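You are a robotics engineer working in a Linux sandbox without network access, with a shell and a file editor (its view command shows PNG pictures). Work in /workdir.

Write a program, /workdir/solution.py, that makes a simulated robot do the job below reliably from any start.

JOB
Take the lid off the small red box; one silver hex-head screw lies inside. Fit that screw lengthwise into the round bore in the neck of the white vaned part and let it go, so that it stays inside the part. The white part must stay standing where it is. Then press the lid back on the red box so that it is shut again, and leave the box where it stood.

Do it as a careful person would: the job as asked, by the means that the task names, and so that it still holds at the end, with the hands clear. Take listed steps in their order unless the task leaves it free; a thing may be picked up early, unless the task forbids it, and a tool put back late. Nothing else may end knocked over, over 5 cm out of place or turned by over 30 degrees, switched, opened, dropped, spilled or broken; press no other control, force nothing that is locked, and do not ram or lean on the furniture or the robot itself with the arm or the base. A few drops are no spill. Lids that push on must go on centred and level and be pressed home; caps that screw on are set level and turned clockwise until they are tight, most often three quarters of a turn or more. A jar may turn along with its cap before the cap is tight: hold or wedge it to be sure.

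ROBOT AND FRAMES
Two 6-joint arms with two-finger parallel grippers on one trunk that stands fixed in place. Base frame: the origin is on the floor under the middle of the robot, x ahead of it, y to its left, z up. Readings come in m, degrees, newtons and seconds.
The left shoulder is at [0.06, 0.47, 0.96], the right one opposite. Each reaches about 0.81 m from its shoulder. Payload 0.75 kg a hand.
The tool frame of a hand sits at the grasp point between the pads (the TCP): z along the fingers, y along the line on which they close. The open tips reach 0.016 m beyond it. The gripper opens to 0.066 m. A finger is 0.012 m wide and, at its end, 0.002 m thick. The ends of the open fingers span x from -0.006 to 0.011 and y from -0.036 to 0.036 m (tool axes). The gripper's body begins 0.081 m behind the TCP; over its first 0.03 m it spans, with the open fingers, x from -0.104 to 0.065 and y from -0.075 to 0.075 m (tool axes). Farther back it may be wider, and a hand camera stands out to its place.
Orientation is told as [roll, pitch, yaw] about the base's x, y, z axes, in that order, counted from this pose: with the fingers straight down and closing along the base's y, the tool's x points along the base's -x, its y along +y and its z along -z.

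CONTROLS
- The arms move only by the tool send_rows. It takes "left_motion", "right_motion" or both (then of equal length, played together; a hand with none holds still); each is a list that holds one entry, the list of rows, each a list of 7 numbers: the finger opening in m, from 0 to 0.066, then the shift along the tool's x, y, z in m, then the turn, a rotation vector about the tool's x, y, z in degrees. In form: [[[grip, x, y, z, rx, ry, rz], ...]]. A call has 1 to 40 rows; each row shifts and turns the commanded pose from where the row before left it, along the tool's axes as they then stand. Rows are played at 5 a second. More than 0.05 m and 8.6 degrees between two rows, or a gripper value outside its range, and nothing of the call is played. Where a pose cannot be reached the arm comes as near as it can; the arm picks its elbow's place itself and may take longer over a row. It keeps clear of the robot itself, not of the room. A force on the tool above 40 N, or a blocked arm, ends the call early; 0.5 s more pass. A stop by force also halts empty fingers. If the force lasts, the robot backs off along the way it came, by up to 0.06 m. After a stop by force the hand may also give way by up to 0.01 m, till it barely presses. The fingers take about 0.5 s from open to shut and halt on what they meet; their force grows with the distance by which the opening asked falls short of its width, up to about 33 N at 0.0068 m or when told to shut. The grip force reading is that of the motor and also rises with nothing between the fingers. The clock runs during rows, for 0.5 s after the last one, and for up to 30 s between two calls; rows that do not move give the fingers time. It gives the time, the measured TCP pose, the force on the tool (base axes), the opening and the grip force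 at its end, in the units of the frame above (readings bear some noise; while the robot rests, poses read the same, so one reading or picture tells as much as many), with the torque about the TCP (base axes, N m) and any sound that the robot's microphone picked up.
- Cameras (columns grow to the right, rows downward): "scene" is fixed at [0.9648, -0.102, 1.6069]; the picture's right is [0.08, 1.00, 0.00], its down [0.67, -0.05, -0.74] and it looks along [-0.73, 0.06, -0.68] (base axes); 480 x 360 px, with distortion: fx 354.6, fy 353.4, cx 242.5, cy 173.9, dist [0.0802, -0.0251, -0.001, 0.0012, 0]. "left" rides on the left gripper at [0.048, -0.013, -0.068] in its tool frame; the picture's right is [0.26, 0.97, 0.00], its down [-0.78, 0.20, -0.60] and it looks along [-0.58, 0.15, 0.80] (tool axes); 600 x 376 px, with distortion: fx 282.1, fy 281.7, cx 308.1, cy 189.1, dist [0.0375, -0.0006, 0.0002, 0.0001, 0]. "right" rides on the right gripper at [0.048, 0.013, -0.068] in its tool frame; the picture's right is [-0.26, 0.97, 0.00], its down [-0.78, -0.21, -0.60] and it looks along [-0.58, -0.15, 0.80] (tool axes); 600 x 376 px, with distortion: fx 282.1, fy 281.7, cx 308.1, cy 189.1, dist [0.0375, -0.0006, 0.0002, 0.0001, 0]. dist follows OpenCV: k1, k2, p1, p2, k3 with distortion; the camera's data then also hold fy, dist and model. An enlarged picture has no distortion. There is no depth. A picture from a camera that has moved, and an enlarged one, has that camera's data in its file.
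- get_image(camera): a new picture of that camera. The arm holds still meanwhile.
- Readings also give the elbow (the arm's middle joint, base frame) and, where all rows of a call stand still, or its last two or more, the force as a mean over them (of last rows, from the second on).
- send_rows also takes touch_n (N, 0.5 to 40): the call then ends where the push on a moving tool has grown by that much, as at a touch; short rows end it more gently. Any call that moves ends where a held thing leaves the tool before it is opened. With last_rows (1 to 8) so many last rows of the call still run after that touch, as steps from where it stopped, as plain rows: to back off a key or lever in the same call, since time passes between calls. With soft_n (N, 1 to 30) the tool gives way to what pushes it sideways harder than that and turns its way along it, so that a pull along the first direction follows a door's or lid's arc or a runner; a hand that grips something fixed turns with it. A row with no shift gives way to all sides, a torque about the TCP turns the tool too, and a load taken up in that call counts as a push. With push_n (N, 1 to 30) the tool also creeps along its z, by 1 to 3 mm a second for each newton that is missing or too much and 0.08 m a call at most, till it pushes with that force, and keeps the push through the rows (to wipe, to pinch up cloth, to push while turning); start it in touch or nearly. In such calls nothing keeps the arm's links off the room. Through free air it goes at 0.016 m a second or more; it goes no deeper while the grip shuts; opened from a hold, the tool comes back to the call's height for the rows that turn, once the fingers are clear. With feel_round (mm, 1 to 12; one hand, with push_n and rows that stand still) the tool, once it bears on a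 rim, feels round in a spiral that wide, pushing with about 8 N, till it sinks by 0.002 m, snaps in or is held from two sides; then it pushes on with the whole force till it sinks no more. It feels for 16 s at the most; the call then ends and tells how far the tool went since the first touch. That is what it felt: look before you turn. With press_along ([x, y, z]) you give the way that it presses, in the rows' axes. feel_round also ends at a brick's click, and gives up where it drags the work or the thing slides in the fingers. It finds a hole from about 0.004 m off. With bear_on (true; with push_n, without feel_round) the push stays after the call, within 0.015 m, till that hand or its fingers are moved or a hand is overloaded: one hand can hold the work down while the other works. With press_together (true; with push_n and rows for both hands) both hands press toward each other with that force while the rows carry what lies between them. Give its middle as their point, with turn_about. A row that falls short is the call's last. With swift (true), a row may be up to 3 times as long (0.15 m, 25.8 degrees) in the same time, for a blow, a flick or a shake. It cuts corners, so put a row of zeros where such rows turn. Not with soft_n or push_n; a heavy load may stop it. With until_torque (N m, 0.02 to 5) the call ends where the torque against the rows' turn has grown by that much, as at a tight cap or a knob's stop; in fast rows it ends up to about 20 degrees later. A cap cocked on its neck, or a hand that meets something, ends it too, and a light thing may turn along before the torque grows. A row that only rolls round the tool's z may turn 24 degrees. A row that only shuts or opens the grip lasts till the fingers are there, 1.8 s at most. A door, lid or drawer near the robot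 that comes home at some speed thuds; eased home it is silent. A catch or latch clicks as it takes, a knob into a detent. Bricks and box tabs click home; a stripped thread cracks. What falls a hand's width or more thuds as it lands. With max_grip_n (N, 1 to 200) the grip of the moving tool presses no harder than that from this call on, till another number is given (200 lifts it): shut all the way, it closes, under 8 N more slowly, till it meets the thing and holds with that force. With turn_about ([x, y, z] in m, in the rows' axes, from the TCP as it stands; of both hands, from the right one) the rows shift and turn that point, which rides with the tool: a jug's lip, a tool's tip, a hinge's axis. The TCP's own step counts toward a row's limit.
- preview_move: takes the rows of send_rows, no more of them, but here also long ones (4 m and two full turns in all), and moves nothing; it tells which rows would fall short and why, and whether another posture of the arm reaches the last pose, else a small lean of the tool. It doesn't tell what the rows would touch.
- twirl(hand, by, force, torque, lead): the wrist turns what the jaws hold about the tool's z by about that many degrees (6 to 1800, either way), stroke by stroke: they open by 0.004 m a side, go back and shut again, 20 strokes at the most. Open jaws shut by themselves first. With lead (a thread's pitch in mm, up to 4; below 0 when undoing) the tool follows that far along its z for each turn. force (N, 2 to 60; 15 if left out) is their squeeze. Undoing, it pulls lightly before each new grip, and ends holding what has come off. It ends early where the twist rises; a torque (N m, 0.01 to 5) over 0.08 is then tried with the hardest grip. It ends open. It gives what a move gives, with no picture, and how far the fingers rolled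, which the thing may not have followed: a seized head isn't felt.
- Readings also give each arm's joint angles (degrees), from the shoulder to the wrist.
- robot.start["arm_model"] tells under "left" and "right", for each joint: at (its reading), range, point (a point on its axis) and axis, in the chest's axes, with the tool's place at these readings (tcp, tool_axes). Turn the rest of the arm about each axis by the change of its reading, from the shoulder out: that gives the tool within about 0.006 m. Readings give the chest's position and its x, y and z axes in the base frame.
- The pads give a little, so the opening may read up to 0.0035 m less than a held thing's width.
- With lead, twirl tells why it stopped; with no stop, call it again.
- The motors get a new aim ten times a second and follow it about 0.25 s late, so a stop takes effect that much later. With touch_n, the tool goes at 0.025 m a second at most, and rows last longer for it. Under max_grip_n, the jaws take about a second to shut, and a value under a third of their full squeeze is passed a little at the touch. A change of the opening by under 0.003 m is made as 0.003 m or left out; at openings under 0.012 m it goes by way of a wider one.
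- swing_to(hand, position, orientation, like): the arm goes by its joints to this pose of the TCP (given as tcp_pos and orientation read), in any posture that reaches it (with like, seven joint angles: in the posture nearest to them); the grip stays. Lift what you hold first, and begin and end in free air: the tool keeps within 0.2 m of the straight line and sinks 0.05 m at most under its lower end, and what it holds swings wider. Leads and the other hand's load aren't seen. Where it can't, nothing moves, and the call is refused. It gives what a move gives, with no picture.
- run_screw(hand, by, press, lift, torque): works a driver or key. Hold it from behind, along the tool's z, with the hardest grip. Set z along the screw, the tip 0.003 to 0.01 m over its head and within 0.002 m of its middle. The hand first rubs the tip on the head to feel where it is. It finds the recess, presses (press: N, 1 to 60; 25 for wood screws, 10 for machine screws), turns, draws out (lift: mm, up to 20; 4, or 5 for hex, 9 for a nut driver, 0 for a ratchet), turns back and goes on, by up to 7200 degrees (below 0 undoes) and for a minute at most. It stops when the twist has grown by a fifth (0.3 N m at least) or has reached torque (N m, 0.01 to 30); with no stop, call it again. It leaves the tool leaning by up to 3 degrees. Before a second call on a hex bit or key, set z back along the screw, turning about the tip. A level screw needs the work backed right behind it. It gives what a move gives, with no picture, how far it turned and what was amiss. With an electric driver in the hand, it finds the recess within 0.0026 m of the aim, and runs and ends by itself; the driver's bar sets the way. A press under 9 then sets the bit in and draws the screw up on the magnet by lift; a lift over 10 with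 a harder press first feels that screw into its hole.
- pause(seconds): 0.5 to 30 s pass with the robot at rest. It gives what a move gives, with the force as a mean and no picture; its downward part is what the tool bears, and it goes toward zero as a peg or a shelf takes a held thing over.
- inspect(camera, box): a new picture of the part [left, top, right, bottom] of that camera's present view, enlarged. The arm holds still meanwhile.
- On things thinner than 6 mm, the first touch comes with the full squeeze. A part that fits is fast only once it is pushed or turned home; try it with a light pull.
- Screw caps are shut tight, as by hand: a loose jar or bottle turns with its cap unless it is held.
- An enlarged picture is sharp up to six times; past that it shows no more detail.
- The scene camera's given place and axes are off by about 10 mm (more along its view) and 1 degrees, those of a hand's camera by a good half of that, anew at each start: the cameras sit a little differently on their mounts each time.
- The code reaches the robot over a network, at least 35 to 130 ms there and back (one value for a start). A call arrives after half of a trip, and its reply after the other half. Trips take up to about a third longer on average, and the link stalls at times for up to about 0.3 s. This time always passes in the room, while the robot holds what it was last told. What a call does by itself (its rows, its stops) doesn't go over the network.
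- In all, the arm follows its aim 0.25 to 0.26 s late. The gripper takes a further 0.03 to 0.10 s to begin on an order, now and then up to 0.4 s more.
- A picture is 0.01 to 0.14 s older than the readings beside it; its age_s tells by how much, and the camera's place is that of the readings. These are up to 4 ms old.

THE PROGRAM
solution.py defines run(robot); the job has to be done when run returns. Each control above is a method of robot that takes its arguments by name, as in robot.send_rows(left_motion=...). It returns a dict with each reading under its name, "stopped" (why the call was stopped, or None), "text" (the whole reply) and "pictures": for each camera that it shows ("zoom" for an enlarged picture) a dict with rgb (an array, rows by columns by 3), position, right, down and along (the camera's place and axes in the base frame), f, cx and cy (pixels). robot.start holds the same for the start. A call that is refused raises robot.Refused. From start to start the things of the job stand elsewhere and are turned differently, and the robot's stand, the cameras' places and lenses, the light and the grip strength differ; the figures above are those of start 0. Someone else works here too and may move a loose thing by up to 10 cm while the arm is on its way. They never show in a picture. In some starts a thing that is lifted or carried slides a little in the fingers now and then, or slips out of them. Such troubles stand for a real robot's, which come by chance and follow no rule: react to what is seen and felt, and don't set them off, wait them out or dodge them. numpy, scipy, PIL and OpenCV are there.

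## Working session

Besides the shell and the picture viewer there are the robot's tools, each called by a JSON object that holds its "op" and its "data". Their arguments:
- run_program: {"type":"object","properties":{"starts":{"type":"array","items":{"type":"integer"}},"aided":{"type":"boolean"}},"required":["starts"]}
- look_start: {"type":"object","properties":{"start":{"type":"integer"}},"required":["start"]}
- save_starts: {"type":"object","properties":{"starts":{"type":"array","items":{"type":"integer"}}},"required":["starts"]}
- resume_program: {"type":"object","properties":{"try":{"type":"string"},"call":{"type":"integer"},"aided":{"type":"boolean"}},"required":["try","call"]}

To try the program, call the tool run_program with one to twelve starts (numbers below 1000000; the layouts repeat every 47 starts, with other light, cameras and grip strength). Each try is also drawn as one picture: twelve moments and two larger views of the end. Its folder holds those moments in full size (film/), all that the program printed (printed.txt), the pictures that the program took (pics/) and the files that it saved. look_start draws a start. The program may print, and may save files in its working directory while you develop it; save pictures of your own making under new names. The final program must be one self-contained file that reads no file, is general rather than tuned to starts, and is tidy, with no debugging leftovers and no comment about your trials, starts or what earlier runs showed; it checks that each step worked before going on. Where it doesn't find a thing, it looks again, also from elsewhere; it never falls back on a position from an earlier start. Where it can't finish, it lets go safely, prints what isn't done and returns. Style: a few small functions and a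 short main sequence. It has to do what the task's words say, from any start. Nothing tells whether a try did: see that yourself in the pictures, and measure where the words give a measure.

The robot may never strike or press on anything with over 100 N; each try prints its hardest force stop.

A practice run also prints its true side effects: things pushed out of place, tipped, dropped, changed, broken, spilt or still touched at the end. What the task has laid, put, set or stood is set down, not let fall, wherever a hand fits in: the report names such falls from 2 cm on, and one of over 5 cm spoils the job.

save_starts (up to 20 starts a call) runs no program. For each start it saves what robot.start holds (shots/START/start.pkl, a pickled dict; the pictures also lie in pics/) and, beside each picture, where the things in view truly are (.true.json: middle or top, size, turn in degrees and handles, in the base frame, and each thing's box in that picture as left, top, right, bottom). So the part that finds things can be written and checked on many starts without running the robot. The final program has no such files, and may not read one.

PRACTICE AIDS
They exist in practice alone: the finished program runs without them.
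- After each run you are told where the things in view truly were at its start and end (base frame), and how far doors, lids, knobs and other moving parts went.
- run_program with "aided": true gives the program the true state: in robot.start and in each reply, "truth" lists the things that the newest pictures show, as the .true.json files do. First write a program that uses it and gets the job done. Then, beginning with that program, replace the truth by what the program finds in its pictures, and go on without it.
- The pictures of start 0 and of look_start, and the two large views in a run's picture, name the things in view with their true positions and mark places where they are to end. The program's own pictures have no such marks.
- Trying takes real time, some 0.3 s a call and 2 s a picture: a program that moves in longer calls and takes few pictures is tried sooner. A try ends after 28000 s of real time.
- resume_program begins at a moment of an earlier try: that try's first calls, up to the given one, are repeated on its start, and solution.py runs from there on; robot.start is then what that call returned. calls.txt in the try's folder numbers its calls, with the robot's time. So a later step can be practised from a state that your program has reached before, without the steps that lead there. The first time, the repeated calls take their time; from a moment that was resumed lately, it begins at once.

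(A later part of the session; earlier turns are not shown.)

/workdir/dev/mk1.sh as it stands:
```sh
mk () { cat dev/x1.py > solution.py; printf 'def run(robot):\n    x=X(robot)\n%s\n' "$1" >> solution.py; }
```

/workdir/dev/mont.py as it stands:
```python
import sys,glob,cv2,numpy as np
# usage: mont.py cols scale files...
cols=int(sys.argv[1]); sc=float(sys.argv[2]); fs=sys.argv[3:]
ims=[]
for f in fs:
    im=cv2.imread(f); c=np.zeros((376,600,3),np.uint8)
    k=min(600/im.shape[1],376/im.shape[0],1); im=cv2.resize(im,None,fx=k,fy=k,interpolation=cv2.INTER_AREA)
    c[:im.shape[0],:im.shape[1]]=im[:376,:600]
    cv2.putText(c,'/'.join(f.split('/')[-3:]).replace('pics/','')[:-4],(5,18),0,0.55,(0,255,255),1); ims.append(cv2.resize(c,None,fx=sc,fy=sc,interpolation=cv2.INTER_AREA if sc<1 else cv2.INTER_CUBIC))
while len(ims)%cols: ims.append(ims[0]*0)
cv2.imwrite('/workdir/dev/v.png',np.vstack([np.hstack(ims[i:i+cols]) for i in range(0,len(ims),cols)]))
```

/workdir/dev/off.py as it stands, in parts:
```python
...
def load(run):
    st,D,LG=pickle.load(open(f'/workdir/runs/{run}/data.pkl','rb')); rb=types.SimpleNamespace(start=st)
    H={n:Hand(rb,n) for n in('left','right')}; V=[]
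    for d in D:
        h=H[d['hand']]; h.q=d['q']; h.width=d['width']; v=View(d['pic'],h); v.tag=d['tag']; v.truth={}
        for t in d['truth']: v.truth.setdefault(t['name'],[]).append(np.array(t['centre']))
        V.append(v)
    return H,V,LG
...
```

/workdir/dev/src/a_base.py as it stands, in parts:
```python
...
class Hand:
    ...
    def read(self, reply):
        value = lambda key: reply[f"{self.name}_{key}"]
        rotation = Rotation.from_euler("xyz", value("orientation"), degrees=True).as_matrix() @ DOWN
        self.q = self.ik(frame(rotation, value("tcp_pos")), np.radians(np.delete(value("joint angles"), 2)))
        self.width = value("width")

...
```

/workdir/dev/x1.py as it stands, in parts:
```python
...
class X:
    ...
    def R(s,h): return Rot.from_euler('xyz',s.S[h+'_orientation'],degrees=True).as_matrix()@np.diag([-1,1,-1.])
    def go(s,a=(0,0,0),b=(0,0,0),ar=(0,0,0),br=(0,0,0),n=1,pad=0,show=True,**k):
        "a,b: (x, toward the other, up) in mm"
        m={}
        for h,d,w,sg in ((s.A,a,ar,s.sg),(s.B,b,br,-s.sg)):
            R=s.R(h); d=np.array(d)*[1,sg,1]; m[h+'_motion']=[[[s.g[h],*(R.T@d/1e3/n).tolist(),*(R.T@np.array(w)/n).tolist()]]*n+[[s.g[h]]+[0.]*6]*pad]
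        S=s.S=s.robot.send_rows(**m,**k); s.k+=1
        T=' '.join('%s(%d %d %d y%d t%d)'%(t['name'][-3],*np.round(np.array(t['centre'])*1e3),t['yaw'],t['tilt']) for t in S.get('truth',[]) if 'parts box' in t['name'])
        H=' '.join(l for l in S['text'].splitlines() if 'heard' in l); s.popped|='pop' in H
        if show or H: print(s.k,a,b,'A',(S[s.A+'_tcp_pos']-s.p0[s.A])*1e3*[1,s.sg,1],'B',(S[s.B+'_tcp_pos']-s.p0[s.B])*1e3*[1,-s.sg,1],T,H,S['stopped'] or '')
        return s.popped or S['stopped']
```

{"op": "resume_program", "data": {"try": "067_start3", "call": 70, "aided": true}}

```text
start 3: the program ran to its end; ended at 200 s after 7 calls; force stops 1, the hardest at 40 N; side effects: red box was pushed out of place; red box is still touched; red box/cap is still touched; picture: runs/075_start3/film.png
truly, at the start (base frame, m): parts box middle [0.48, -0.289, 0.802], turned -90.0 degrees; calibration master middle [0.512, 0.006, 0.86], turned -34.0 degrees; parts box lid middle [0.48, -0.289, 0.835], turned -90.0 degrees; green data cable middle [0.654, 0.291, 1.241]; grey trigger cable middle [0.654, 0.282, 1.27]; data plug middle [0.65, 0.226, 1.226], turned -120.0 degrees; trigger plug middle [0.659, 0.231, 1.268], turned -120.0 degrees
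truly, at the end (base frame, m): parts box middle [0.436, -0.237, 0.804], turned -88.0 degrees; calibration master middle [0.512, 0.006, 0.86], turned -34.0 degrees; parts box lid middle [0.436, -0.236, 0.837], turned -88.0 degrees; swirler casting middle [0.66, -0.185, 0.86], turned 170.0 degrees; wing nut middle [0.42, 0.061, 0.79], turned -90.0 degrees; swirler casting middle [0.67, -0.045, 0.86], turned -170.0 degrees; blue component rack middle [0.835, -0.235, 0.83], turned -90.0 degrees; swirler casting middle [0.835, -0.358, 0.864], turned 180.0 degrees
1 (0, -2, 0) (0, -6, 0) A [ 0.4 -0.8  0. ] B [-6.5  0.3  1.8] b(432 -232 803 y-89 t0) l(432 -231 836 y-89 t0)  
2 (0, 0, 0) (-27, 0, 0) A [ 0.3 -0.6 -0.1] B [-33.7   0.2   2.2] b(432 -231 803 y-89 t0) l(432 -231 835 y-89 t0)  
3 (0, 2, 0) (0, 6, 0) A [ 1.  -1.5 -0.1] B [-30.4   1.9   7.8] b(432 -232 803 y-88 t0) l(432 -232 836 y-88 t0)  
4 (0, 2, 0) (0, 2, 0) A [ 1.  -2.6 -0.2] B [-28.5   3.5  12.1] b(433 -234 803 y-88 t0) l(433 -233 836 y-88 t0)  
5 (0, 2, 0) (0, 2, 0) A [ 1.2 -2.9  0.3] B [-28.5   3.7  13. ] b(433 -234 803 y-88 t1) l(433 -234 836 y-88 t1)  
6 (0, 2, 0) (0, 2, 0) A [ 2.4 -3.9  0.7] B [-27.3   4.9  13. ] b(434 -235 803 y-88 t1) l(434 -235 836 y-88 t1)  
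7 (0, 2, 0) (0, 2, 0) A [ 4.1 -5.7  1.1] B [-28.3   6.2  10.4] b(436 -237 804 y-88 t1) l(436 -236 837 y-88 t1)  stopped in row 2 (left hand): the force on the tool passed its limit at 40 N (the readings are from after the stop); the commanded pose is now the measured one
```

```bash
cd /workdir; for r in 030 031 033 034 035 057 058 059 060 061 062 063 064 065 066; do echo "== $r"; cut -c1-190 runs/${r}_start1/printed.txt | sed 's/  */ /g' | head -16; done
```

```text
== 030
 l (0, 0, 0) r (0, 4, 0) |L [-0.1 -0.5 0. ] [-8.1 17.3 6. ] |R [1.7 1. 2.8] [-10.2 -16.5 -1.2] box(384 -113 803 y-86 t1) lid(384 -112 838 y-90 t0) ['heard: pop'] 
== 031
 l (0, 0, 0) r (0, 2, 0) |L [ 0.3 -0.5 0.4] [-7.3 16.7 6.1] |R [ 0.5 -0.6 1.1] [-10.5 -15.9 -0.5] box(383 -114 804 y-90 t0) lid(383 -113 837 y-90 t0) [] 
 l (0, 0, 0) r (0, 2, 0) |L [ 0.3 -1. 0.5] [-6.2 14.4 5. ] |R [1.1 0. 2. ] [ -8.4 -13.3 0.6] box(384 -114 803 y-87 t0) lid(384 -113 837 y-90 t0) ['heard: pop'] 
== 033
 l (0, -3, 0) r (0, 0, 0) |L [ 1.8 -1. -1.3] [-7.8 21.6 6.8] |R [ 0.7 -1. 0. ] [ 2.4 -1.8 -0.4] box(383 -114 803 y-90 t0) lid(383 -114 835 y-90 t0) [] 
 l (0, -3, 0) r (0, 0, 0) |L [ 2.9 -1.9 -2.8] [-8.9 22. 6.3] |R [ 1.3 -1.8 0.2] [ 3.4 -2. 1.3] box(384 -115 803 y-90 t0) lid(384 -115 835 y-90 t0) [] 
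 l (0, -3, 0) r (0, 0, 0) |L [ 4. -3. -3.8] [-9. 24.5 5.1] |R [ 1.8 -2.9 0.1] [ 2.8 -3.3 0.5] box(385 -116 803 y-90 t0) lid(385 -116 836 y-90 t0) [] 
 l (0, -3, 0) r (0, 0, 0) |L [ 5.3 -4.8 -4.2] [-8.8 26.6 6.2] |R [ 2.8 -4.2 0.3] [ 2.8 -4.1 2.8] box(385 -117 803 y-90 t0) lid(385 -117 836 y-90 t0) [] 
 l (0, -3, 0) r (0, 0, 0) |L [ 6.8 -5.8 -5.6] [-9.1 27.5 6.8] |R [ 3.5 -4.9 0.2] [ 3.1 -4.9 2.1] box(386 -118 803 y-90 t0) lid(386 -118 836 y-90 t1) [] 
 l (0, -3, 0) r (0, 0, 0) |L [ 8.4 -7.3 -7.1] [-9.1 29.7 7.5] |R [ 4.4 -6.5 0.3] [ 3.8 -5.5 3.8] box(387 -120 803 y-90 t1) lid(387 -119 836 y-90 t1) [] 
 l (0, -3, 0) r (0, 0, 0) |L [ 9.7 -8.6 -8.5] [-9.8 32.3 6.9] |R [ 5.2 -7.8 0.5] [ 4.3 -7.4 5. ] box(388 -121 803 y-90 t1) lid(388 -121 836 y-90 t1) [] 
 l (0, -3, 0) r (0, 0, 0) |L [11.1 -9.8 -9.8] [-10.2 32.5 6.7] |R [ 5.9 -8.8 0.7] [ 3.4 -6.8 4.6] box(388 -122 803 y-90 t1) lid(388 -122 836 y-90 t1) [] 
== 034
 l (0, 20, 0) r (0, 0, 0) |L [ -5.2 13.9 -12.1] [ 7.3 -11.8 -6.8] |R [-1.2 1. 0. ] [ 1.8 1.5 -0.1] box(381 -112 803 y-90 t0) lid(381 -112 835 y-90 t0) [] 
 l (0, 0, 0) r (0, 2, 0) |L [ -5.3 14.2 -12.1] [ 5.6 -11.6 -7. ] |R [-1.3 3. 1.5] [-7.2 -9.6 0.6] box(381 -110 804 y-90 t0) lid(381 -110 837 y-90 t0) [] 
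 l (0, 0, 0) r (0, 2, 0) |L [ -5.3 14.4 -12.1] [ 5.3 -8.8 -6.9] |R [-0.6 4.3 3. ] [ -8.4 -11.6 -1.8] box(382 -108 806 y-90 t0) lid(382 -108 838 y-90 t0) [] 
 l (0, 0, 0) r (0, 2, 0) |L [ -5.5 14.4 -12. ] [ 4.4 -9.6 -6.6] |R [-0.9 7.7 5.7] [-10.4 -12.9 -1.2] box(382 -105 808 y-90 t1) lid(382 -105 841 y-90 t1) [] 
 l (0, 0, 0) r (0, 2, 0) |L [ -5.5 14.5 -11.8] [ 3.5 -7.3 -6.2] |R [ 0. 10.5 6.5] [-11.9 -13.2 -1.3] box(383 -102 809 y-90 t1) lid(382 -102 842 y-90 t1) [] 
 l (0, 0, 0) r (0, 2, 0) |L [ -5.5 14.6 -11.6] [ 4.2 -7.5 -5.7] |R [-0.5 11.7 6.1] [-11.6 -13.1 -1.2] box(382 -101 808 y-90 t1) lid(382 -101 841 y-90 t1) [] 
 l (0, 0, 0) r (0, 0, -4) |L [ -5.5 14.7 -11.5] [ 3.9 -6.5 -6.4] |R [-0.4 12.3 4.9] [-2.6 -4.3 2.8] box(382 -100 807 y-90 t1) lid(382 -100 840 y-90 t1) [] 
 l (0, 0, 0) r (0, 0, -4) |L [ -5.4 14.8 -11.6] [ 3.1 -5.9 -6.1] |R [ 0.4 13.1 1.6] [1.9 2.5 4.3] box(383 -99 804 y-90 t1) lid(383 -99 837 y-90 t1) [] 
 l (0, 0, 0) r (0, 0, -4) |L [ -5.3 14.8 -11.4] [ 3.2 -4.8 -5.8] |R [ 0.7 13.7 1. ] [ 0.4 -0.4 9.1] box(383 -98 803 y-90 t1) lid(383 -99 836 y-90 t1) [] 
 l (0, 0, 0) r (0, 0, -4) |L [ -5.3 14.9 -11.3] [ 3.1 -5. -4.6] |R [ 1.2 14. 0.6] [ 2.8 3.6 16.9] box(384 -98 803 y-90 t1) lid(384 -99 836 y-90 t1) [] 
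 l (0, 0, 0) r (0, -3, 1) |L [ -5.3 14.9 -11.1] [ 2.4 -4.5 -5. ] |R [ 1.1 13.9 0.6] [ 6. 9.6 14.9] box(384 -98 803 y-90 t1) lid(384 -99 836 y-90 t1) [] 
 l (0, 0, 0) r (0, -3, 1) |L [ -5.1 15.1 -11. ] [ 3.6 -3.7 -4.3] |R [ 0.9 13.2 0.8] [ 9.4 13.4 12.7] box(384 -98 803 y-89 t1) lid(384 -99 836 y-89 t1) [] 
 l (0, 0, 0) r (0, -3, 1) |L [ -5.1 15.1 -10.8] [ 1.9 -4.1 -5.1] |R [ 0.5 10.5 1.1] [ 9.1 12.3 12.9] box(383 -101 803 y-89 t1) lid(383 -102 836 y-89 t1) [] 
 l (0, 0, 0) r (0, -3, 1) |L [ -5.1 15.1 -10.6] [ 2.2 -4.1 -4.9] |R [-0.1 6.9 0.7] [ 9.8 13. 11.6] box(383 -105 803 y-89 t1) lid(383 -105 836 y-89 t1) [] 
 l (0, 0, 0) r (0, -3, 1) |L [ -5. 15.1 -10.5] [ 1.8 -4. -4.9] |R [0.1 3.9 0.6] [ 9.8 13.4 10.5] box(383 -108 803 y-89 t1) lid(383 -109 836 y-89 t1) [] 
 l (0, 0, 0) r (0, -3, 1) |L [ -5. 15.1 -10.3] [ 1.4 -4.1 -4.2] |R [0. 0.4 0.6] [ 9.1 13.4 10. ] box(383 -112 803 y-89 t1) lid(383 -112 836 y-89 t1) [] 
== 035
 l (0, 0, 0) r (0, 0.5, 0) |L [ 0.1 -0.3 0.1] [-8.6 17.5 6.1] |R [ 0. -0.3 0. ] [-6.2 -9.4 -0.6] box(382 -113 803 y-90 t0) lid(382 -113 835 y-90 t0) [] 
 l (0, 0, 0) r (0, 0.5, 0) |L [ 0.2 -0.5 0.2] [-7.3 16.3 4.8] |R [ 0. -0.5 0.1] [-5.5 -8.3 -0.4] box(383 -113 803 y-90 t0) lid(383 -113 836 y-90 t0) [] 
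 l (0, 0, 0) r (0, 0.5, 0) |L [ 0.3 -0.4 0.2] [-7.5 14.8 5.4] |R [ 0.1 -0.5 0.4] [ -7.6 -11.2 0.3] box(383 -114 803 y-90 t0) lid(383 -113 836 y-90 t0) [] 
 l (0, 0, 0) r (0, 0.5, 0) |L [ 0.4 -0.6 0.3] [-7.1 15.3 5.1] |R [ 0.2 -0.6 0.4] [ -6.9 -10.3 -0.1] box(383 -114 803 y-90 t0) lid(383 -114 836 y-90 t0) [] 
 l (0, 0, 0) r (0, 0.5, 0) |L [ 0.4 -0.7 0.3] [-6.2 13.8 4.1] |R [ 0.3 -0.7 0.5] [ -7.3 -13.2 1.4] box(383 -114 803 y-90 t0) lid(383 -114 836 y-90 t0) [] 
 l (0, 0, 0) r (0, 0.5, 0) |L [ 0.5 -0.9 0.3] [-5.7 13.1 4.4] |R [ 0.5 -0.9 1.1] [-10.6 -15.4 -0.1] box(383 -114 804 y-90 t0) lid(383 -114 836 y-90 t0) [] 
 l (0, 0, 0) r (0, 0.5, 0) |L [ 0.5 -0.9 0.3] [-6.4 13.2 4.6] |R [ 0.8 -0.9 1.2] [ -8.2 -15.4 -0.2] box(384 -114 804 y-90 t0) lid(384 -114 837 y-90 t0) [] 
 l (0, 0, 0) r (0, 0.5, 0) |L [ 0.5 -1.3 0.7] [-5.8 12.8 4.6] |R [ 1.4 -0.3 1.6] [ -9.3 -16.1 -0.7] box(384 -114 803 y-89 t1) lid(384 -113 837 y-90 t0) ['heard: pop'] 
== 057
 l (0, 0, 0) r (0, 0, 0) |L [ 0. -0.3 -0.2] [-4.2 12.2 5.1] |R [0.2 0.6 0.6] [ -5.7 -10.6 -0.1] w0.0 g20 box(384 -114 803 y-89 t0) lid(384 -113 837 y-90 t0) ['heard: pop'] 
== 058
 l (0, 0, 0) r (0, 0, 0.5) |L [-0.1 -0.2 0. ] [-6. 12.6 5.1] |R [0.2 0.4 0.3] [ -7.2 -13. -0.6] w0.0 g20 box(384 -114 803 y-90 t0) lid(384 -113 837 y-90 t0) ['heard: pop'] 
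== 059
 l (0, -0.5, 0) r (0, 0, 0) |L [ 0.2 0. -0.2] [-6.7 16.3 5.6] |R [0.2 0.1 0.1] [ -7.8 -13.9 -0.6] w0.0 g20 box(384 -114 804 y-90 t0) lid(384 -114 837 y-90 t0) [] 
 l (0, -0.5, 0) r (0, 0, 0) |L [-0.1 -0.4 -0.2] [-6.2 14.6 5.7] |R [0.3 0.5 0.4] [ -6.4 -12.3 -0.2] w0.0 g21 box(384 -114 803 y-90 t0) lid(384 -113 837 y-90 t0) ['heard: pop'] 
== 060
 l (0, 0, 0) r (0, 0.7, -1.5) |L [-0.1 -0.2 0. ] [-5.1 13.2 5. ] |R [0.5 0.6 0.8] [ -9.4 -16.1 -0.5] w0.0 g21 box(384 -114 803 y-89 t0) lid(384 -113 837 y-90 t0) ['heard: pop'] 
== 061
 l (0, 0, 0) r (0, 0, 0) |L [ 0. -0.5 -0.1] [-5.3 12.3 4. ] |R [1. 0.5 1.2] [ -8.3 -11.6 0.4] w0.0 g20 box(384 -114 803 y-89 t0) lid(384 -114 837 y-90 t0) ['heard: pop'] 
== 062
 l (0, 0, 0) r (0, 0, 1) |L [ 0.1 -0.1 0.1] [-5.6 13.8 5.3] |R [ 0.2 -0.2 0.8] [ -6.7 -10.9 -0.8] w0.0 g21 box(383 -114 804 y-90 t0) lid(383 -114 836 y-90 t0) [] 
 l (0, 0, 0) r (0, 0, 1) |L [ 0.1 -0.2 0. ] [-4.7 12.6 4. ] |R [ 0.3 -0.3 0.9] [ -6.4 -10.6 -0.4] w0.0 g20 box(383 -114 804 y-90 t0) lid(383 -114 837 y-90 t0) [] 
 l (0, 0, 0) r (0, 0, 1) |L [ 0.1 -0.4 0. ] [-5.1 10.9 4.7] |R [ 0.2 -0.5 1.1] [ -7.2 -10.9 -0.7] w0.0 g20 box(383 -114 804 y-90 t1) lid(383 -114 837 y-90 t0) [] 
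 l (0, 0, 0) r (0, 0, 1) |L [ 0. -0.4 0. ] [-4. 11.3 4.3] |R [ 0. -0.6 1.3] [-5. -8.1 -2.2] w0.0 g20 box(383 -115 804 y-90 t1) lid(383 -114 837 y-90 t1) [] 
 l (0, 0, 0) r (0, 0, 1) |L [-0.2 -0.6 0. ] [-5.3 10.7 3.8] |R [-0.2 -0.7 1.4] [-2.7 -7.8 -0.5] w0.0 g20 box(382 -115 804 y-90 t1) lid(383 -115 837 y-90 t1) [] 
 l (0, 0, 0) r (0, 0, 1) |L [-0.2 -0.7 0. ] [-3.9 10.2 3.5] |R [-0.2 -0.8 1.6] [-3.6 -6.8 -1.6] w0.0 g20 box(382 -115 804 y-90 t1) lid(383 -115 837 y-90 t1) [] 
== 063
 l (0, -1, 0) r (0, 0, 0) |L [ 0.3 0.3 -0.7] [-7.7 20.1 6.7] |R [0.4 0.1 0.7] [ -9.9 -15. -0.5] w0.0 g21 box(383 -114 804 y-90 t0) lid(383 -114 836 y-90 t0) [] 
 l (0, -1, 0) r (0, 0, 0) |L [ 0.4 0.1 -0.6] [-7.2 18.8 5.8] |R [ 0.8 -0.1 0.8] [ -9.8 -14. -0.4] w0.0 g20 box(384 -114 804 y-90 t0) lid(384 -114 837 y-90 t0) [] 
 l (0, -1, 0) r (0, 0, 0) |L [ 0.1 -0.8 -1.9] [-8. 20.2 7.3] |R [ 1.1 -0.1 1.2] [ -7.1 -13.1 0.5] w0.0 g20 box(384 -115 803 y-90 t0) lid(384 -114 837 y-90 t0) ['heard: pop'] 
== 064
 7 at B(382.0 -112.0 802.0 y-90 t0) L(382.0 -112.0 835.0 y-90 t0) W(433.0 131.0 860.0 y160 t0)
 8 4 [-0.1 -1.9 2. ] [1. 1. 0.5] [ 0.2 -0.2 -0. ] B(383.0 -111.0 803.0 y-90 t0) L(383.0 -111.0 836.0 y-90 t0) W(433.0 131.0 860.0 y160 t0)
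 9 6 [ 1.3 -1.5 2.8] [1.8 1.1 0.8] [ 0.4 -0.4 0.1] B(384.0 -111.0 803.0 y-90 t0) L(384.0 -111.0 836.0 y-90 t0) W(433.0 131.0 860.0 y160 t0)
 10 8 [ 1.5 -1.8 3.3] [2.3 0.8 0.6] [ 0.3 -0.5 0.2] B(385.0 -111.0 803.0 y-90 t0) L(385.0 -111.0 836.0 y-90 t0) W(433.0 131.0 860.0 y160 t0)
 11 10 [ 2.3 -2.2 4.5] [2.9 0.9 0.1] [ 0.2 -0.5 0.2] B(386.0 -112.0 802.0 y-90 t0) L(385.0 -112.0 835.0 y-90 t0) W(433.0 131.0 860.0 y160 t0)
 12 12 [ 4.6 -1.9 6.5] [3.9 1. 0.1] [ 0.4 -0.7 0.1] B(386.0 -111.0 802.0 y-90 t0) L(386.0 -111.0 835.0 y-90 t0) W(433.0 131.0 860.0 y160 t0)
 13 14 [ 5.8 -1.9 7.9] [4.3 1. 0.2] [ 0.4 -0.8 -0.1] B(387.0 -111.0 802.0 y-90 t0) L(387.0 -111.0 835.0 y-90 t0) W(433.0 131.0 860.0 y160 t0)
 14 16 [ 6. -2.1 8.4] [4.6 0.7 0.3] [ 0.4 -0.8 -0.1] B(387.0 -111.0 802.0 y-90 t0) L(387.0 -111.0 835.0 y-90 t0) W(433.0 131.0 860.0 y160 t0)
 TEXT 15 stops so far: 1, the hardest at 40 N
 TEXT 15 stopped in row 2 (right hand): the force on the tool passed its limit at 40 N (the readings are from after the stop); the commanded pose is now the measured one
Traceback (most recent call last):
 File "solution.py", line 1257, in run
== 065
 7 at B(382.0 -112.0 802.0 y-90 t0) L(382.0 -112.0 835.0 y-90 t0) W(433.0 131.0 860.0 y160 t0)
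 8 4 [-0.2 -0.8 1.1] [2.2 1.4 1.8] [ 0.3 -0.5 0.2] B(385.0 -111.0 804.0 y-90 t0) L(385.0 -111.0 837.0 y-90 t0) W(433.0 131.0 860.0 y160 t0)
 9 6 [ 1.1 -1.1 2.4] [4.1 1.1 1.9] [ 0.6 -0.7 0.2] B(387.0 -111.0 804.0 y-90 t1) L(387.0 -111.0 837.0 y-90 t1) W(433.0 131.0 860.0 y160 t0)
 10 8 [ 1.8 -1.3 3.4] [4.5 0.9 2.1] [ 0.5 -0.8 0.2] B(387.0 -111.0 804.0 y-90 t1) L(387.0 -111.0 837.0 y-90 t1) W(433.0 131.0 860.0 y160 t0)
 11 10 [ 2. -1.3 3.5] [6.1 1. 2. ] [ 0.7 -1. 0.5] B(389.0 -111.0 804.0 y-89 t1) L(389.0 -111.0 837.0 y-89 t1) W(433.0 131.0 860.0 y160 t0)
 12 12 [ 2.6 -1.1 4.1] [6.4 1. 2.2] [ 0.7 -1. 0.2] B(389.0 -111.0 805.0 y-90 t1) L(389.0 -111.0 838.0 y-90 t1) W(433.0 131.0 860.0 y160 t0)
 13 14 [ 3.2 -1.5 5.2] [7.2 0.8 2.9] [ 0.7 -1.3 0.3] B(390.0 -111.0 805.0 y-89 t1) L(390.0 -111.0 838.0 y-90 t1) W(433.0 131.0 860.0 y160 t0)
 14 16 [ 3.3 -1.7 5.6] [7.8 0.8 2.9] [ 0.8 -1.5 0.4] B(391.0 -112.0 805.0 y-89 t1) L(390.0 -111.0 838.0 y-89 t1) W(433.0 131.0 860.0 y160 t0)
 15 18 [ 4.2 -1.4 6.3] [8.2 0.9 3.2] [ 0.8 -1.6 0.4] B(392.0 -112.0 805.0 y-89 t2) L(391.0 -111.0 838.0 y-89 t2) W(433.0 131.0 860.0 y160 t0)
== 066
 l (0, 0, 0) r (0, 0, 2) |L [ 0.5 -0.1 0.9] [-0.5 14.8 -5.6] |R [ 0.7 -0.4 0.2] [ 4.5 -8.1 -5.3] w0.0 g21 box(387 -111 805 y-89 t1) lid(387 -111 838 y-89 t1) [] 
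 l (0, 0, 0) r (0, 0, 2) |L [ 0.7 -0.6 1.5] [ 1.1 12.1 -6.2] |R [ 1.4 -0.7 0.6] [ 0.8 -14.1 -8.7] w0.0 g21 box(388 -111 805 y-89 t1) lid(387 -111 838 y-89 t1) [] 
 l (0, 0, 0) r (0, 0, 2) |L [ 1. -0.6 2.2] [ 0.2 11.8 -7.6] |R [ 1.3 -0.9 1. ] [ 0.3 -15.4 -9.3] w0.0 g20 box(388 -111 806 y-89 t1) lid(387 -111 838 y-89 t1) [] 
 l (0, 0, 0) r (0, 0, 2) |L [ 1.1 -0.8 2.6] [ 0.4 10.8 -6. ] |R [ 1. -1. 1.4] [ 0.5 -11.6 -9.9] w0.0 g21 box(387 -112 806 y-89 t1) lid(387 -111 839 y-89 t1) [] 
 l (0, 0, 0) r (0, 0, 2) |L [ 1.1 -1. 3. ] [ 0.8 10.9 -6.4] |R [ 0.8 -1.2 3. ] [ -0.5 -13.9 -11.8] w0.0 g20 box(387 -112 808 y-89 t1) lid(387 -112 840 y-89 t1) [] 
 l (0, 0, 0) r (0, 0, 2) |L [ 1.2 -1.2 3.3] [ 2.4 10.5 -6. ] |R [ 0.9 -1.3 5.6] [ -0.8 -12.1 -10.9] w0.0 g20 box(387 -112 810 y-89 t1) lid(387 -112 843 y-89 t1) [] 
 l (0, 0, 0) r (0, 0, 2) |L [-2. -4.3 4.3] [-1.4 7.8 -7.8] |R [ 1. 4.5 17. ] [ 5.2 -4.6 -4. ] w0.0 g21 box(384 -117 802 y-88 t0) lid(386 -106 847 y-85 t14) ['heard: pop'] 
```

```bash
cd /workdir; python3 - <<'E'
p='dev/x1.py'; s=open(p).read()
s=s.replace("show=True,**k):","show=True,only=None,**k):").replace("        S=s.S=s.robot.send_rows(**m,**k)","        if only: m={only+'_motion':m[only+'_motion']}\n        S=s.S=s.robot.send_rows(**m,**k)")
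s=s.replace("T,H,S['stopped'] or '')","'f',np.round(S[s.A+'_contact_force']),np.round(S[s.B+'_contact_force']),T,H,S['stopped'] or '')")
open(p,'w').write(s)
E
. dev/mk1.sh; mk "    if x.go(a=(0,2,10),b=(0,0,6),n=2,pad=1): return
    for N in (6,9,12,15,18,21):
        along=(x.R(x.B).T@[0,-x.sg,0]).tolist()
        if x.go(b=(0,0,-4),n=4,pad=2,only=x.B,push_n=N,press_along=along): break
    print(x.S['text'][:300])"
```

```text
(no output)
```

{"op": "resume_program", "data": {"try": "067_start5", "call": 64, "aided": true}}

```text
start 5: the program ran to its end; ended at 209 s after 7 calls; force stops 0; side effects: red box is still touched; red box/cap is still touched; picture: runs/076_start5/film.png
truly, at the start (base frame, m): parts box middle [0.43, 0.116, 0.802], turned -90.0 degrees; calibration master middle [0.376, 0.307, 0.86], turned 61.0 degrees; data plug middle [0.6, 0.326, 1.226], turned -120.0 degrees; trigger plug middle [0.609, 0.331, 1.268], turned -120.0 degrees; camera box data socket middle [0.629, 0.309, 1.226], slid to -0.0 (shut 0.0, open 0.0); camera box trigger socket middle [0.637, 0.315, 1.268], slid to 0.0 (shut 0.0, open 0.0); wing nut middle [0.37, 0.466, 0.79], turned -90.0 degrees; parts box lid middle [0.43, 0.116, 0.835], turned -90.0 degrees; scanner box middle [0.755, 0.342, 1.23], turned -120.0 degrees; black scanner lead middle [0.712, 0.547, 0.937]; batch card middle [0.6, -0.67, 0.891], turned -85.0 degrees
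truly, at the end (base frame, m): parts box middle [0.444, 0.142, 0.807], turned -88.0 degrees; calibration master middle [0.376, 0.307, 0.86], turned 61.0 degrees; parts box lid middle [0.444, 0.139, 0.84], turned -88.0 degrees; swirler casting middle [0.62, 0.055, 0.86], turned -170.0 degrees; swirler casting middle [0.61, -0.085, 0.86], turned 170.0 degrees; blue component rack middle [0.785, -0.135, 0.83], turned -90.0 degrees; data plug middle [0.6, 0.326, 1.226], turned -120.0 degrees; camera box data socket middle [0.629, 0.309, 1.226], slid to -0.0 (shut 0.0, open 0.0)
truly, parts that move: camera box data socket slides from 0 (shut) to 0 (open) mm: -0 at the start, -0 to -0 on the way, -0 at the end; camera box trigger socket slides from 0 (shut) to 0 (open) mm: 0 at the start, 0 to 0 on the way, 0 at the end
1 (0, 2, 10) (0, 0, 6) A [-1.9 -2.   1.9] B [-3.7  2.4 -0.6] f [-3.  8. -6.] [-7. -8.  2.] b(433 121 806 y-90 t1) l(433 121 839 y-90 t1)  
2 (0, 0, 0) (0, 0, -4) A [-0.3 -4.5  2.6] B [0.5 5.2 0.7] f [-2.  8. -4.] [ -8. -16.   6.] b(435 124 806 y-90 t1) l(435 124 839 y-90 t1)  
3 (0, 0, 0) (0, 0, -4) A [ 1.4 -6.3  2.7] B [ 3.1  6.9 -4.6] f [ 1.  9. -4.] [-13. -23.   7.] b(436 126 807 y-89 t2) l(436 125 839 y-89 t2)  
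4 (0, 0, 0) (0, 0, -4) A [ 2.2 -9.7  3.3] B [ 6.1 10.9 -9.7] f [-7. 17. -4.] [-14. -25.   8.] b(437 130 807 y-89 t2) l(437 129 840 y-89 t2)  
5 (0, 0, 0) (0, 0, -4) A [  4.4 -12.4   3.8] B [  9.2  14.2 -15.5] f [-4. 17. -2.] [-14. -29.   8.] b(439 133 807 y-89 t2) l(439 132 840 y-89 t2)  
6 (0, 0, 0) (0, 0, -4) A [  6.6 -15.4   4.2] B [ 13.2  18.4 -21.8] f [-3. 17. -2.] [-13. -29.   7.] b(441 137 807 y-89 t3) l(442 135 840 y-89 t3)  
7 (0, 0, 0) (0, 0, -4) A [  9.5 -19.5   4.5] B [ 20.   24.1 -23.9] f [-2. 18. -2.] [-15. -35.   9.] b(444 142 807 y-88 t5) l(444 139 840 y-88 t5)  
time_s: 209.0
left_tcp_pos: [0.4483, 0.1344, 0.8511]
left_orientation: [5.0, -2.4, -1.0]
left_contact_force: [-1.9, 17.9, -1.6]
left_mean force: [-1.1, 17.92, -0.44]
left_wrist_torque: [0.56, -0.23, 0.2]
left_width: 0.049
left_grip_force: 33.3
left_joint angles: [42.9, 39.5, 0.0, 70.8, -5.6, 71.4, 4
```

{"op": "resume_program", "data": {"try": "022_start1", "call": 63, "aided": true}}

```text
start 1: the program ran to its end; ended at 195 s after 7 calls; force stops 1, the hardest at 40 N; side effects: red box is still touched; red box/cap is still touched; picture: runs/077_start1/film.png
truly, at the start (base frame, m): parts box middle [0.38, -0.11, 0.802], turned -90.0 degrees; calibration master middle [0.433, 0.131, 0.86], turned 160.0 degrees; parts box lid middle [0.38, -0.11, 0.835], turned -90.0 degrees; wing nut middle [0.32, 0.24, 0.79], turned -90.0 degrees; swirler casting middle [0.56, -0.135, 0.86], turned 170.0 degrees; swirler casting middle [0.57, 0.005, 0.86], turned -170.0 degrees
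truly, at the end (base frame, m): parts box middle [0.393, -0.134, 0.807], turned -91.0 degrees; calibration master middle [0.433, 0.131, 0.86], turned 160.0 degrees; parts box lid middle [0.393, -0.131, 0.839], turned -91.0 degrees; swirler casting middle [0.56, -0.135, 0.86], turned 170.0 degrees; swirler casting middle [0.57, 0.005, 0.86], turned -170.0 degrees; wing nut middle [0.32, 0.24, 0.79], turned -90.0 degrees; blue component rack middle [0.735, -0.185, 0.83], turned -90.0 degrees; swirler casting middle [0.735, -0.308, 0.864], turned 180.0 degrees
1 (0, 2, 10) (0, 0, 6) A [-1.5 -0.8  3.4] B [-2.5  1.1 -1.2] f [-4. -7. -6.] [-4. 11.  0.] b(381 -114 806 y-90 t1) l(381 -114 839 y-90 t1)  
2 (0, 0, 0) (0, 0, -4) A [ 1.3 -4.7  3.7] B [ 2.5  5.7 -1. ] f [-2. -9. -3.] [-8. 23.  6.] b(384 -118 806 y-90 t1) l(384 -118 839 y-90 t1)  
3 (0, 0, 0) (0, 0, -4) A [ 2.7 -6.1  4. ] B [ 4.7  7.4 -6.2] f [-0. -8. -3.] [-8. 24.  6.] b(385 -120 807 y-90 t2) l(385 -119 840 y-90 t2)  
4 (0, 0, 0) (0, 0, -4) A [ 4.7 -8.8  4.2] B [  7.2  10.4 -12.7] f [ 3. -9. -2.] [-8. 29.  7.] b(387 -123 807 y-90 t2) l(387 -122 840 y-90 t2)  
5 (0, 0, 0) (0, 0, -4) A [  5.8 -11.2   4.1] B [  9.1  14.3 -19.6] f [  2. -10.  -2.] [-10.  31.   7.] b(389 -126 806 y-90 t3) l(389 -124 839 y-90 t3)  
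6 (0, 0, 0) (0, 0, -4) A [  8.  -14.5   4.2] B [ 13.8  19.  -23.8] f [  3. -12.   1.] [-10.  37.   8.] b(391 -130 806 y-91 t4) l(391 -128 839 y-91 t4)  
7 (0, 0, 0) (0, 0, -4) A [  9.9 -17.7   4.3] B [ 17.3  21.9 -21.5] f [-4. -6. -0.] [ 5. -7. -2.] b(393 -134 807 y-91 t4) l(393 -131 839 y-91 t4)  stopped in row 3 (left hand): the force on the tool passed its limit at 40 N (the readings are from after the stop); the commanded pose is now the measured one
time_s: 195.3
left_tcp_pos: [0.4036, -0.0567, 0.7948]
left_orientation: [42.7, -46.7, -108.4]
left_contact_force: [4.9, -6.7, -1.9]
left_wrist_torque: [-0.04, -0.05, -0.02]
left_width: 0.0
left_grip_force: 0.1
left_joint angles: [57.0, 46.8, 0.0, 92.2, 0.9, -18.7, -33.3]
left_elbow: [0.2012, 0.2528,
```

{"op": "resume_program", "data": {"try": "067_start2", "call": 67, "aided": true}}

```text
start 2: the program ran to its end; ended at 204 s after 2 calls; force stops 0; side effects: red box/cap is still touched; picture: runs/078_start2/film.png
truly, at the start (base frame, m): parts box middle [0.43, 0.11, 0.802], turned -90.0 degrees; calibration master middle [0.466, 0.252, 0.86], turned -6.0 degrees; green data cable middle [0.604, 0.341, 1.241]; data plug middle [0.6, 0.276, 1.226], turned -120.0 degrees; grey trigger cable middle [0.604, 0.332, 1.27]; black link cable middle [0.657, 0.439, 1.161]; trigger plug middle [0.609, 0.281, 1.268], turned -120.0 degrees; camera box data socket middle [0.629, 0.259, 1.226], slid to -0.0 (shut 0.0, open 0.0); camera box trigger socket middle [0.637, 0.265, 1.268], slid to 0.0 (shut 0.0, open 0.0); wing nut middle [0.37, 0.46, 0.79], turned -90.0 degrees; black scanner lead middle [0.712, 0.497, 0.937]; spray can button middle [0.605, 0.665, 0.927], slid to -0.0 (shut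 0.0, open 0.004); scanner box middle [0.755, 0.292, 1.23], turned -120.0 degrees; parts box lid middle [0.43, 0.11, 0.835], turned -90.0 degrees; matting spray can middle [0.605, 0.665, 0.848], turned -90.0 degrees
truly, at the end (base frame, m): parts box middle [0.438, 0.119, 0.802], turned -90.0 degrees; calibration master middle [0.466, 0.252, 0.86], turned -6.0 degrees; parts box lid middle [0.438, 0.118, 0.841], turned -90.0 degrees; swirler casting middle [0.62, 0.005, 0.86], turned -170.0 degrees; swirler casting middle [0.61, -0.135, 0.86], turned 170.0 degrees; wing nut middle [0.37, 0.46, 0.79], turned -90.0 degrees; blue component rack middle [0.785, -0.185, 0.83], turned -90.0 degrees; data plug middle [0.6, 0.276, 1.226], turned -120.0 degrees; camera box data socket middle [0.629, 0.259, 1.226], slid to -0.0 (shut 0.0, open 0.0)
truly, parts that move: camera box data socket slides from 0 (shut) to 0 (open) mm: -0 at the start, -0 to -0 on the way, -0 at the end; camera box trigger socket slides from 0 (shut) to 0 (open) mm: 0 at the start, 0 to 0 on the way, 0 at the end; spray can button slides from 0 (shut) to 4 (open) mm: -0 at the start, -0 to -0 on the way, -0 at the end
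1 (0, 2, 10) (0, 0, 6) A [-1.4 -1.5  4.1] B [-2.7  1.6  3.3] f [-12.  16.  -7.] [ 12.   6. -11.] b(433 113 807 y-90 t1) l(433 113 840 y-90 t1)  
2 (0, 0, 0) (0, 0, -4) A [ 3.4 -6.4  5.6] B [3.9 7.1 9.6] f [-6. 16. -3.] [-13. -26.   1.] b(438 119 802 y-90 t0) l(438 118 841 y-90 t1) heard: pop 
time_s: 203.8
left_tcp_pos: [0.4427, 0.1183, 0.8524]
left_orientation: [5.7, -1.5, -4.7]
left_contact_force: [-6.2, 16.5, -2.8]
left_mean force: [-6.61, 16.71, -2.76]
left_wrist_torque: [-0.32, -0.25, -0.14]
left_width: 0.0488
left_grip_force: 26.0
left_joint angles: [44.6, 41.5, 0.0, 66.7, -5.5, 74
```

```bash
cd /workdir; . dev/mk1.sh; mk "    if x.go(a=(0,0,12),b=(0,-6,8),n=2,pad=1): return
    if x.go(b=(0,0,-7),n=2,pad=1): return
    for N in (1,1.5,2,2.5,3,3.5,4,5,6):
        along=(x.R(x.B).T@[0,-x.sg,0]).tolist()
        if x.go(b=(0,0,-3),n=6,pad=0,only=x.B,push_n=N,press_along=along): break"
```

```text
(no output)
```

{"op": "resume_program", "data": {"try": "022_start1", "call": 63, "aided": true}}

```text
start 1: the program ran to its end; ended at 202 s after 11 calls; force stops 0; side effects: red box is still touched; red box/cap is still touched; picture: runs/079_start1/film.png
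truly, at the start (base frame, m): parts box middle [0.38, -0.11, 0.802], turned -90.0 degrees; calibration master middle [0.433, 0.131, 0.86], turned 160.0 degrees; parts box lid middle [0.38, -0.11, 0.835], turned -90.0 degrees; wing nut middle [0.32, 0.24, 0.79], turned -90.0 degrees; swirler casting middle [0.56, -0.135, 0.86], turned 170.0 degrees; swirler casting middle [0.57, 0.005, 0.86], turned -170.0 degrees
truly, at the end (base frame, m): parts box middle [0.386, -0.122, 0.808], turned -90.0 degrees; calibration master middle [0.433, 0.131, 0.86], turned 160.0 degrees; parts box lid middle [0.386, -0.121, 0.841], turned -90.0 degrees; swirler casting middle [0.56, -0.135, 0.86], turned 170.0 degrees; swirler casting middle [0.57, 0.005, 0.86], turned -170.0 degrees; wing nut middle [0.32, 0.24, 0.79], turned -90.0 degrees; blue component rack middle [0.735, -0.185, 0.83], turned -90.0 degrees; swirler casting middle [0.735, -0.308, 0.864], turned 180.0 degrees
1 (0, 0, 12) (0, -6, 8) A [-2.9 -0.9  2.5] B [-3.2 -0.3 -2.1] f [-2. -2. -8.] [  7. -10.  -8.] b(379 -114 805 y-90 t1) l(379 -114 838 y-90 t1)  
2 (0, 0, 0) (0, 0, -7) A [-2.8 -0.6  3. ] B [-3.3  0.3 -1.2] f [-0. -2. -7.] [ 3. -4.  0.] b(379 -114 805 y-90 t1) l(380 -114 838 y-90 t1)  
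3 (0, 0, 0) (0, 0, -3) A [-2.7 -0.6  3.5] B [-3.2  0.6 -1.4] f [ 1.  0. -6.] [-8. 16.  7.] b(379 -114 806 y-90 t1) l(380 -113 839 y-90 t1)  
4 (0, 0, 0) (0, 0, -3) A [-1.8 -1.2  4. ] B [-1.4  1.9 -4.3] f [ 2. -0. -6.] [-8. 16.  6.] b(380 -115 806 y-90 t1) l(381 -114 839 y-90 t1)  
5 (0, 0, 0) (0, 0, -3) A [-1.1 -2.2  4.2] B [-0.6  2.6 -7.6] f [ 2. -0. -7.] [-7. 15.  7.] b(381 -116 807 y-90 t1) l(381 -115 840 y-90 t1)  
6 (0, 0, 0) (0, 0, -3) A [-0.2 -3.5  4.6] B [  0.8   4.2 -11.3] f [ 3.  0. -4.] [-8. 17.  8.] b(382 -117 807 y-90 t1) l(382 -116 840 y-90 t1)  
7 (0, 0, 0) (0, 0, -3) A [ 0.3 -4.   4.8] B [  1.    4.9 -16. ] f [ 4. -2. -4.] [-8. 20.  7.] b(383 -117 807 y-90 t1) l(383 -117 840 y-90 t1)  
8 (0, 0, 0) (0, 0, -3) A [ 0.6 -4.2  4.9] B [  1.4   5.3 -19. ] f [ 3. -2. -5.] [-8. 20.  7.] b(383 -118 808 y-90 t1) l(383 -117 840 y-90 t1)  
9 (0, 0, 0) (0, 0, -3) A [ 1.3 -5.2  5.2] B [  2.3   6.6 -22.7] f [ 2. -4. -4.] [-8. 21.  8.] b(384 -119 808 y-90 t1) l(384 -118 841 y-90 t1)  
10 (0, 0, 0) (0, 0, -3) A [ 2.2 -6.6  5.4] B [  3.7   7.9 -23.8] f [ 3. -4. -3.] [-7. 20. 10.] b(385 -120 808 y-90 t1) l(385 -120 841 y-90 t1)  
11 (0, 0, 0) (0, 0, -3) A [ 3.5 -8.4  5. ] B [  5.7  10.1 -24. ] f [ 3. -5. -2.] [-9. 22. 12.] b(386 -122 808 y-90 t2) l(386 -121 841 y-90 t2)
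```

{"op": "resume_program", "data": {"try": "067_start5", "call": 64, "aided": true}}

```text
start 5: the program ran to its end; ended at 215 s after 11 calls; force stops 0; side effects: red box is still touched; red box/cap is still touched; picture: runs/080_start5/film.png
truly, at the start (base frame, m): parts box middle [0.43, 0.116, 0.802], turned -90.0 degrees; calibration master middle [0.376, 0.307, 0.86], turned 61.0 degrees; data plug middle [0.6, 0.326, 1.226], turned -120.0 degrees; trigger plug middle [0.609, 0.331, 1.268], turned -120.0 degrees; camera box data socket middle [0.629, 0.309, 1.226], slid to -0.0 (shut 0.0, open 0.0); camera box trigger socket middle [0.637, 0.315, 1.268], slid to 0.0 (shut 0.0, open 0.0); wing nut middle [0.37, 0.466, 0.79], turned -90.0 degrees; parts box lid middle [0.43, 0.116, 0.835], turned -90.0 degrees; scanner box middle [0.755, 0.342, 1.23], turned -120.0 degrees; black scanner lead middle [0.712, 0.547, 0.937]; batch card middle [0.6, -0.67, 0.891], turned -85.0 degrees
truly, at the end (base frame, m): parts box middle [0.436, 0.127, 0.809], turned -89.0 degrees; calibration master middle [0.376, 0.307, 0.86], turned 61.0 degrees; parts box lid middle [0.436, 0.126, 0.842], turned -89.0 degrees; swirler casting middle [0.62, 0.055, 0.86], turned -170.0 degrees; swirler casting middle [0.61, -0.085, 0.86], turned 170.0 degrees; blue component rack middle [0.785, -0.135, 0.83], turned -90.0 degrees
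truly, parts that move: camera box data socket slides from 0 (shut) to 0 (open) mm: -0 at the start, -0 to -0 on the way, -0 at the end; camera box trigger socket slides from 0 (shut) to 0 (open) mm: 0 at the start, 0 to 0 on the way, 0 at the end
1 (0, 0, 12) (0, -6, 8) A [-4.8 -0.3  1. ] B [-5.6  0.2 -3.2] f [-2.  4. -8.] [10.  8. -6.] b(430 119 805 y-90 t1) l(430 119 838 y-90 t1)  
2 (0, 0, 0) (0, 0, -7) A [-4.9 -0.5  1.5] B [-5.1  0.6 -2.4] f [-2.  4. -6.] [ 2. -1.  2.] b(430 120 805 y-90 t1) l(430 119 838 y-90 t1)  
3 (0, 0, 0) (0, 0, -3) A [-4.3 -0.7  2.4] B [-4.5  1.1 -2. ] f [ 1.  4. -7.] [-13. -15.   7.] b(431 120 806 y-90 t1) l(431 120 839 y-90 t1)  
4 (0, 0, 0) (0, 0, -3) A [-3.2 -1.5  2.7] B [-3.5  1.9 -5.7] f [ 1.  3. -5.] [-13. -16.   7.] b(432 121 807 y-90 t1) l(432 120 839 y-90 t1)  
5 (0, 0, 0) (0, 0, -3) A [-2.2 -2.4  3.2] B [-2.6  2.6 -8.9] f [ 1.  3. -5.] [-14. -18.   8.] b(433 122 807 y-90 t1) l(433 121 840 y-90 t1)  
6 (0, 0, 0) (0, 0, -3) A [-1.4 -3.2  3.8] B [ -1.5   3.6 -12.3] f [ 2.  2. -5.] [-13. -19.   7.] b(434 123 807 y-90 t1) l(434 122 840 y-90 t1)  
7 (0, 0, 0) (0, 0, -3) A [-1.  -3.5  4.1] B [ -1.    4.1 -16.3] f [ 3.  3. -5.] [-14. -18.   8.] b(434 123 808 y-90 t1) l(434 122 841 y-90 t1)  
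8 (0, 0, 0) (0, 0, -3) A [-0.1 -4.5  4.2] B [  0.5   5.1 -19.6] f [ 3.  2. -4.] [-13. -20.   8.] b(435 124 808 y-90 t1) l(435 124 841 y-90 t1)  
9 (0, 0, 0) (0, 0, -3) A [ 1.  -5.7  4.5] B [  2.2   6.6 -23.2] f [ 3.  4. -4.] [-14. -21.   8.] b(436 126 808 y-89 t1) l(436 125 841 y-89 t1)  
10 (0, 0, 0) (0, 0, -3) A [ 1.3 -6.5  4.8] B [  2.1   7.5 -25.7] f [ 3.  4. -3.] [-13. -21.   9.] b(436 126 808 y-89 t2) l(436 126 841 y-89 t1)  
11 (0, 0, 0) (0, 0, -3) A [ 1.1 -7.2  4.9] B [  2.8   8.1 -25.7] f [ 1.  6. -4.] [-10. -18.  10.] b(436 127 809 y-89 t2) l(436 126 842 y-89 t2)
```

```bash
cd /workdir; grep -h "lid laid" runs/*/printed.txt | cut -c1-200 | head; python3 - <<'E'
import json,glob
f=sorted(glob.glob('/workdir/shots/1/pics/*true.json'))
print(f)
for t in json.load(open(f[-1])): 
    if 'box' in str(t.get('name')): print(t)
E
ls runs/035_start1 runs/035_start1/pics runs/071_start2/pics runs/078_start2/pics | head -60; cat runs/078_start2/calls.txt | tail -5 | cut -c1-400
```

```text
 74   lid laid B(383.0 -120.0 802.0 y-87 t0) L(382.0 -239.0 790.0 y-89 t1) W(433.0 131.0 860.0 y160 t0)
['/workdir/shots/1/pics/000_left.true.json', '/workdir/shots/1/pics/000_right.true.json', '/workdir/shots/1/pics/000_scene.true.json']
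runs/035_start1:
calls.txt
film
film.png
pics
printed.txt
solution.py

runs/035_start1/pics:
088_left.json
088_left.png
090_left.json
090_left.png
092_left.json
092_left.png
094_left.json
094_left.png
096_left.json
096_left.png
098_left.json
098_left.png
100_left.json
100_left.png
102_left.json
102_left.png
65 198.9 s send_rows
66 200.1 s send_rows
67 200.9 s send_rows
68 202.0 s send_rows
69 203.8 s send_rowsTraceback (most recent call last):
  File "<stdin>", line 5, in <module>
AttributeError: 'str' object has no attribute 'get'
ls: cannot access 'runs/071_start2/pics': No such file or directory
ls: cannot access 'runs/078_start2/pics': No such file or directory
```

```bash
cd /workdir; python3 - <<'E'
import json,glob
d=json.load(open('/workdir/shots/1/pics/000_scene.true.json'))
print(d.keys() if isinstance(d,dict) else type(d))
for k,v in d.items():
    if isinstance(v,list):
        for t in v:
            if isinstance(t,dict) and 'parts box' in t.get('name',''): print(t)
    else: print(k,str(v)[:600])
E
ls runs/071_start2/film runs/078_start2/film; python3 dev/mont.py 2 1 runs/035_start1/pics/100_left.png runs/035_start1/pics/102_left.png
```

```text
dict_keys(['time_s', 'things'])
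time_s 0.0
{'name': 'parts box', 'centre': [0.38, -0.11, 0.802], 'size': [0.11, 0.075, 0.045], 'yaw': -90.0, 'tilt': 0, 'foot_top_z': [0.78, 0.825], 'box': [118, 256, 192, 300]}
{'name': 'parts box lid', 'centre': [0.38, -0.11, 0.835], 'size': [0.114, 0.079, 0.02], 'yaw': -90.0, 'tilt': 0, 'foot_top_z': [0.825, 0.845], 'box': [114, 236, 193, 290]}
runs/071_start2/film:
00_200s.png
01_200s.png
02_200s.png
03_200s.png
04_200s.png
05_200s.png
06_203s.png
07_203s.png
08_203s.png
09_203s.png
10_203s.png
11_203s.png

runs/078_start2/film:
00_200s.png
01_200s.png
02_200s.png
03_200s.png
04_200s.png
05_200s.png
06_204s.png
07_204s.png
08_204s.png
09_204s.png
10_204s.png
11_204s.png
```

View /workdir/dev/v.png

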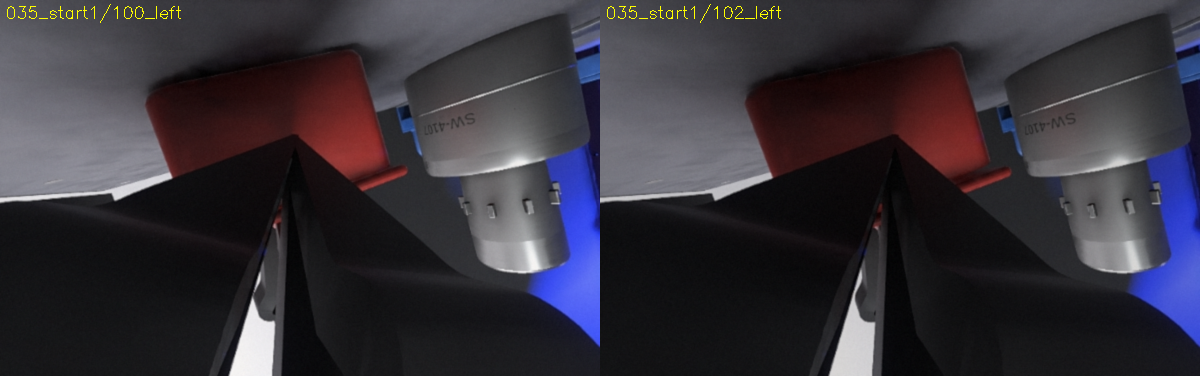

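```bash
cd /workdir; . dev/mk1.sh; mk "    if x.go(b=(0,0,-8),n=4,pad=1): return
    for i in range(6):
        if x.go(a=(0,2,0),pad=1): return"
```

```text
(no output)
```

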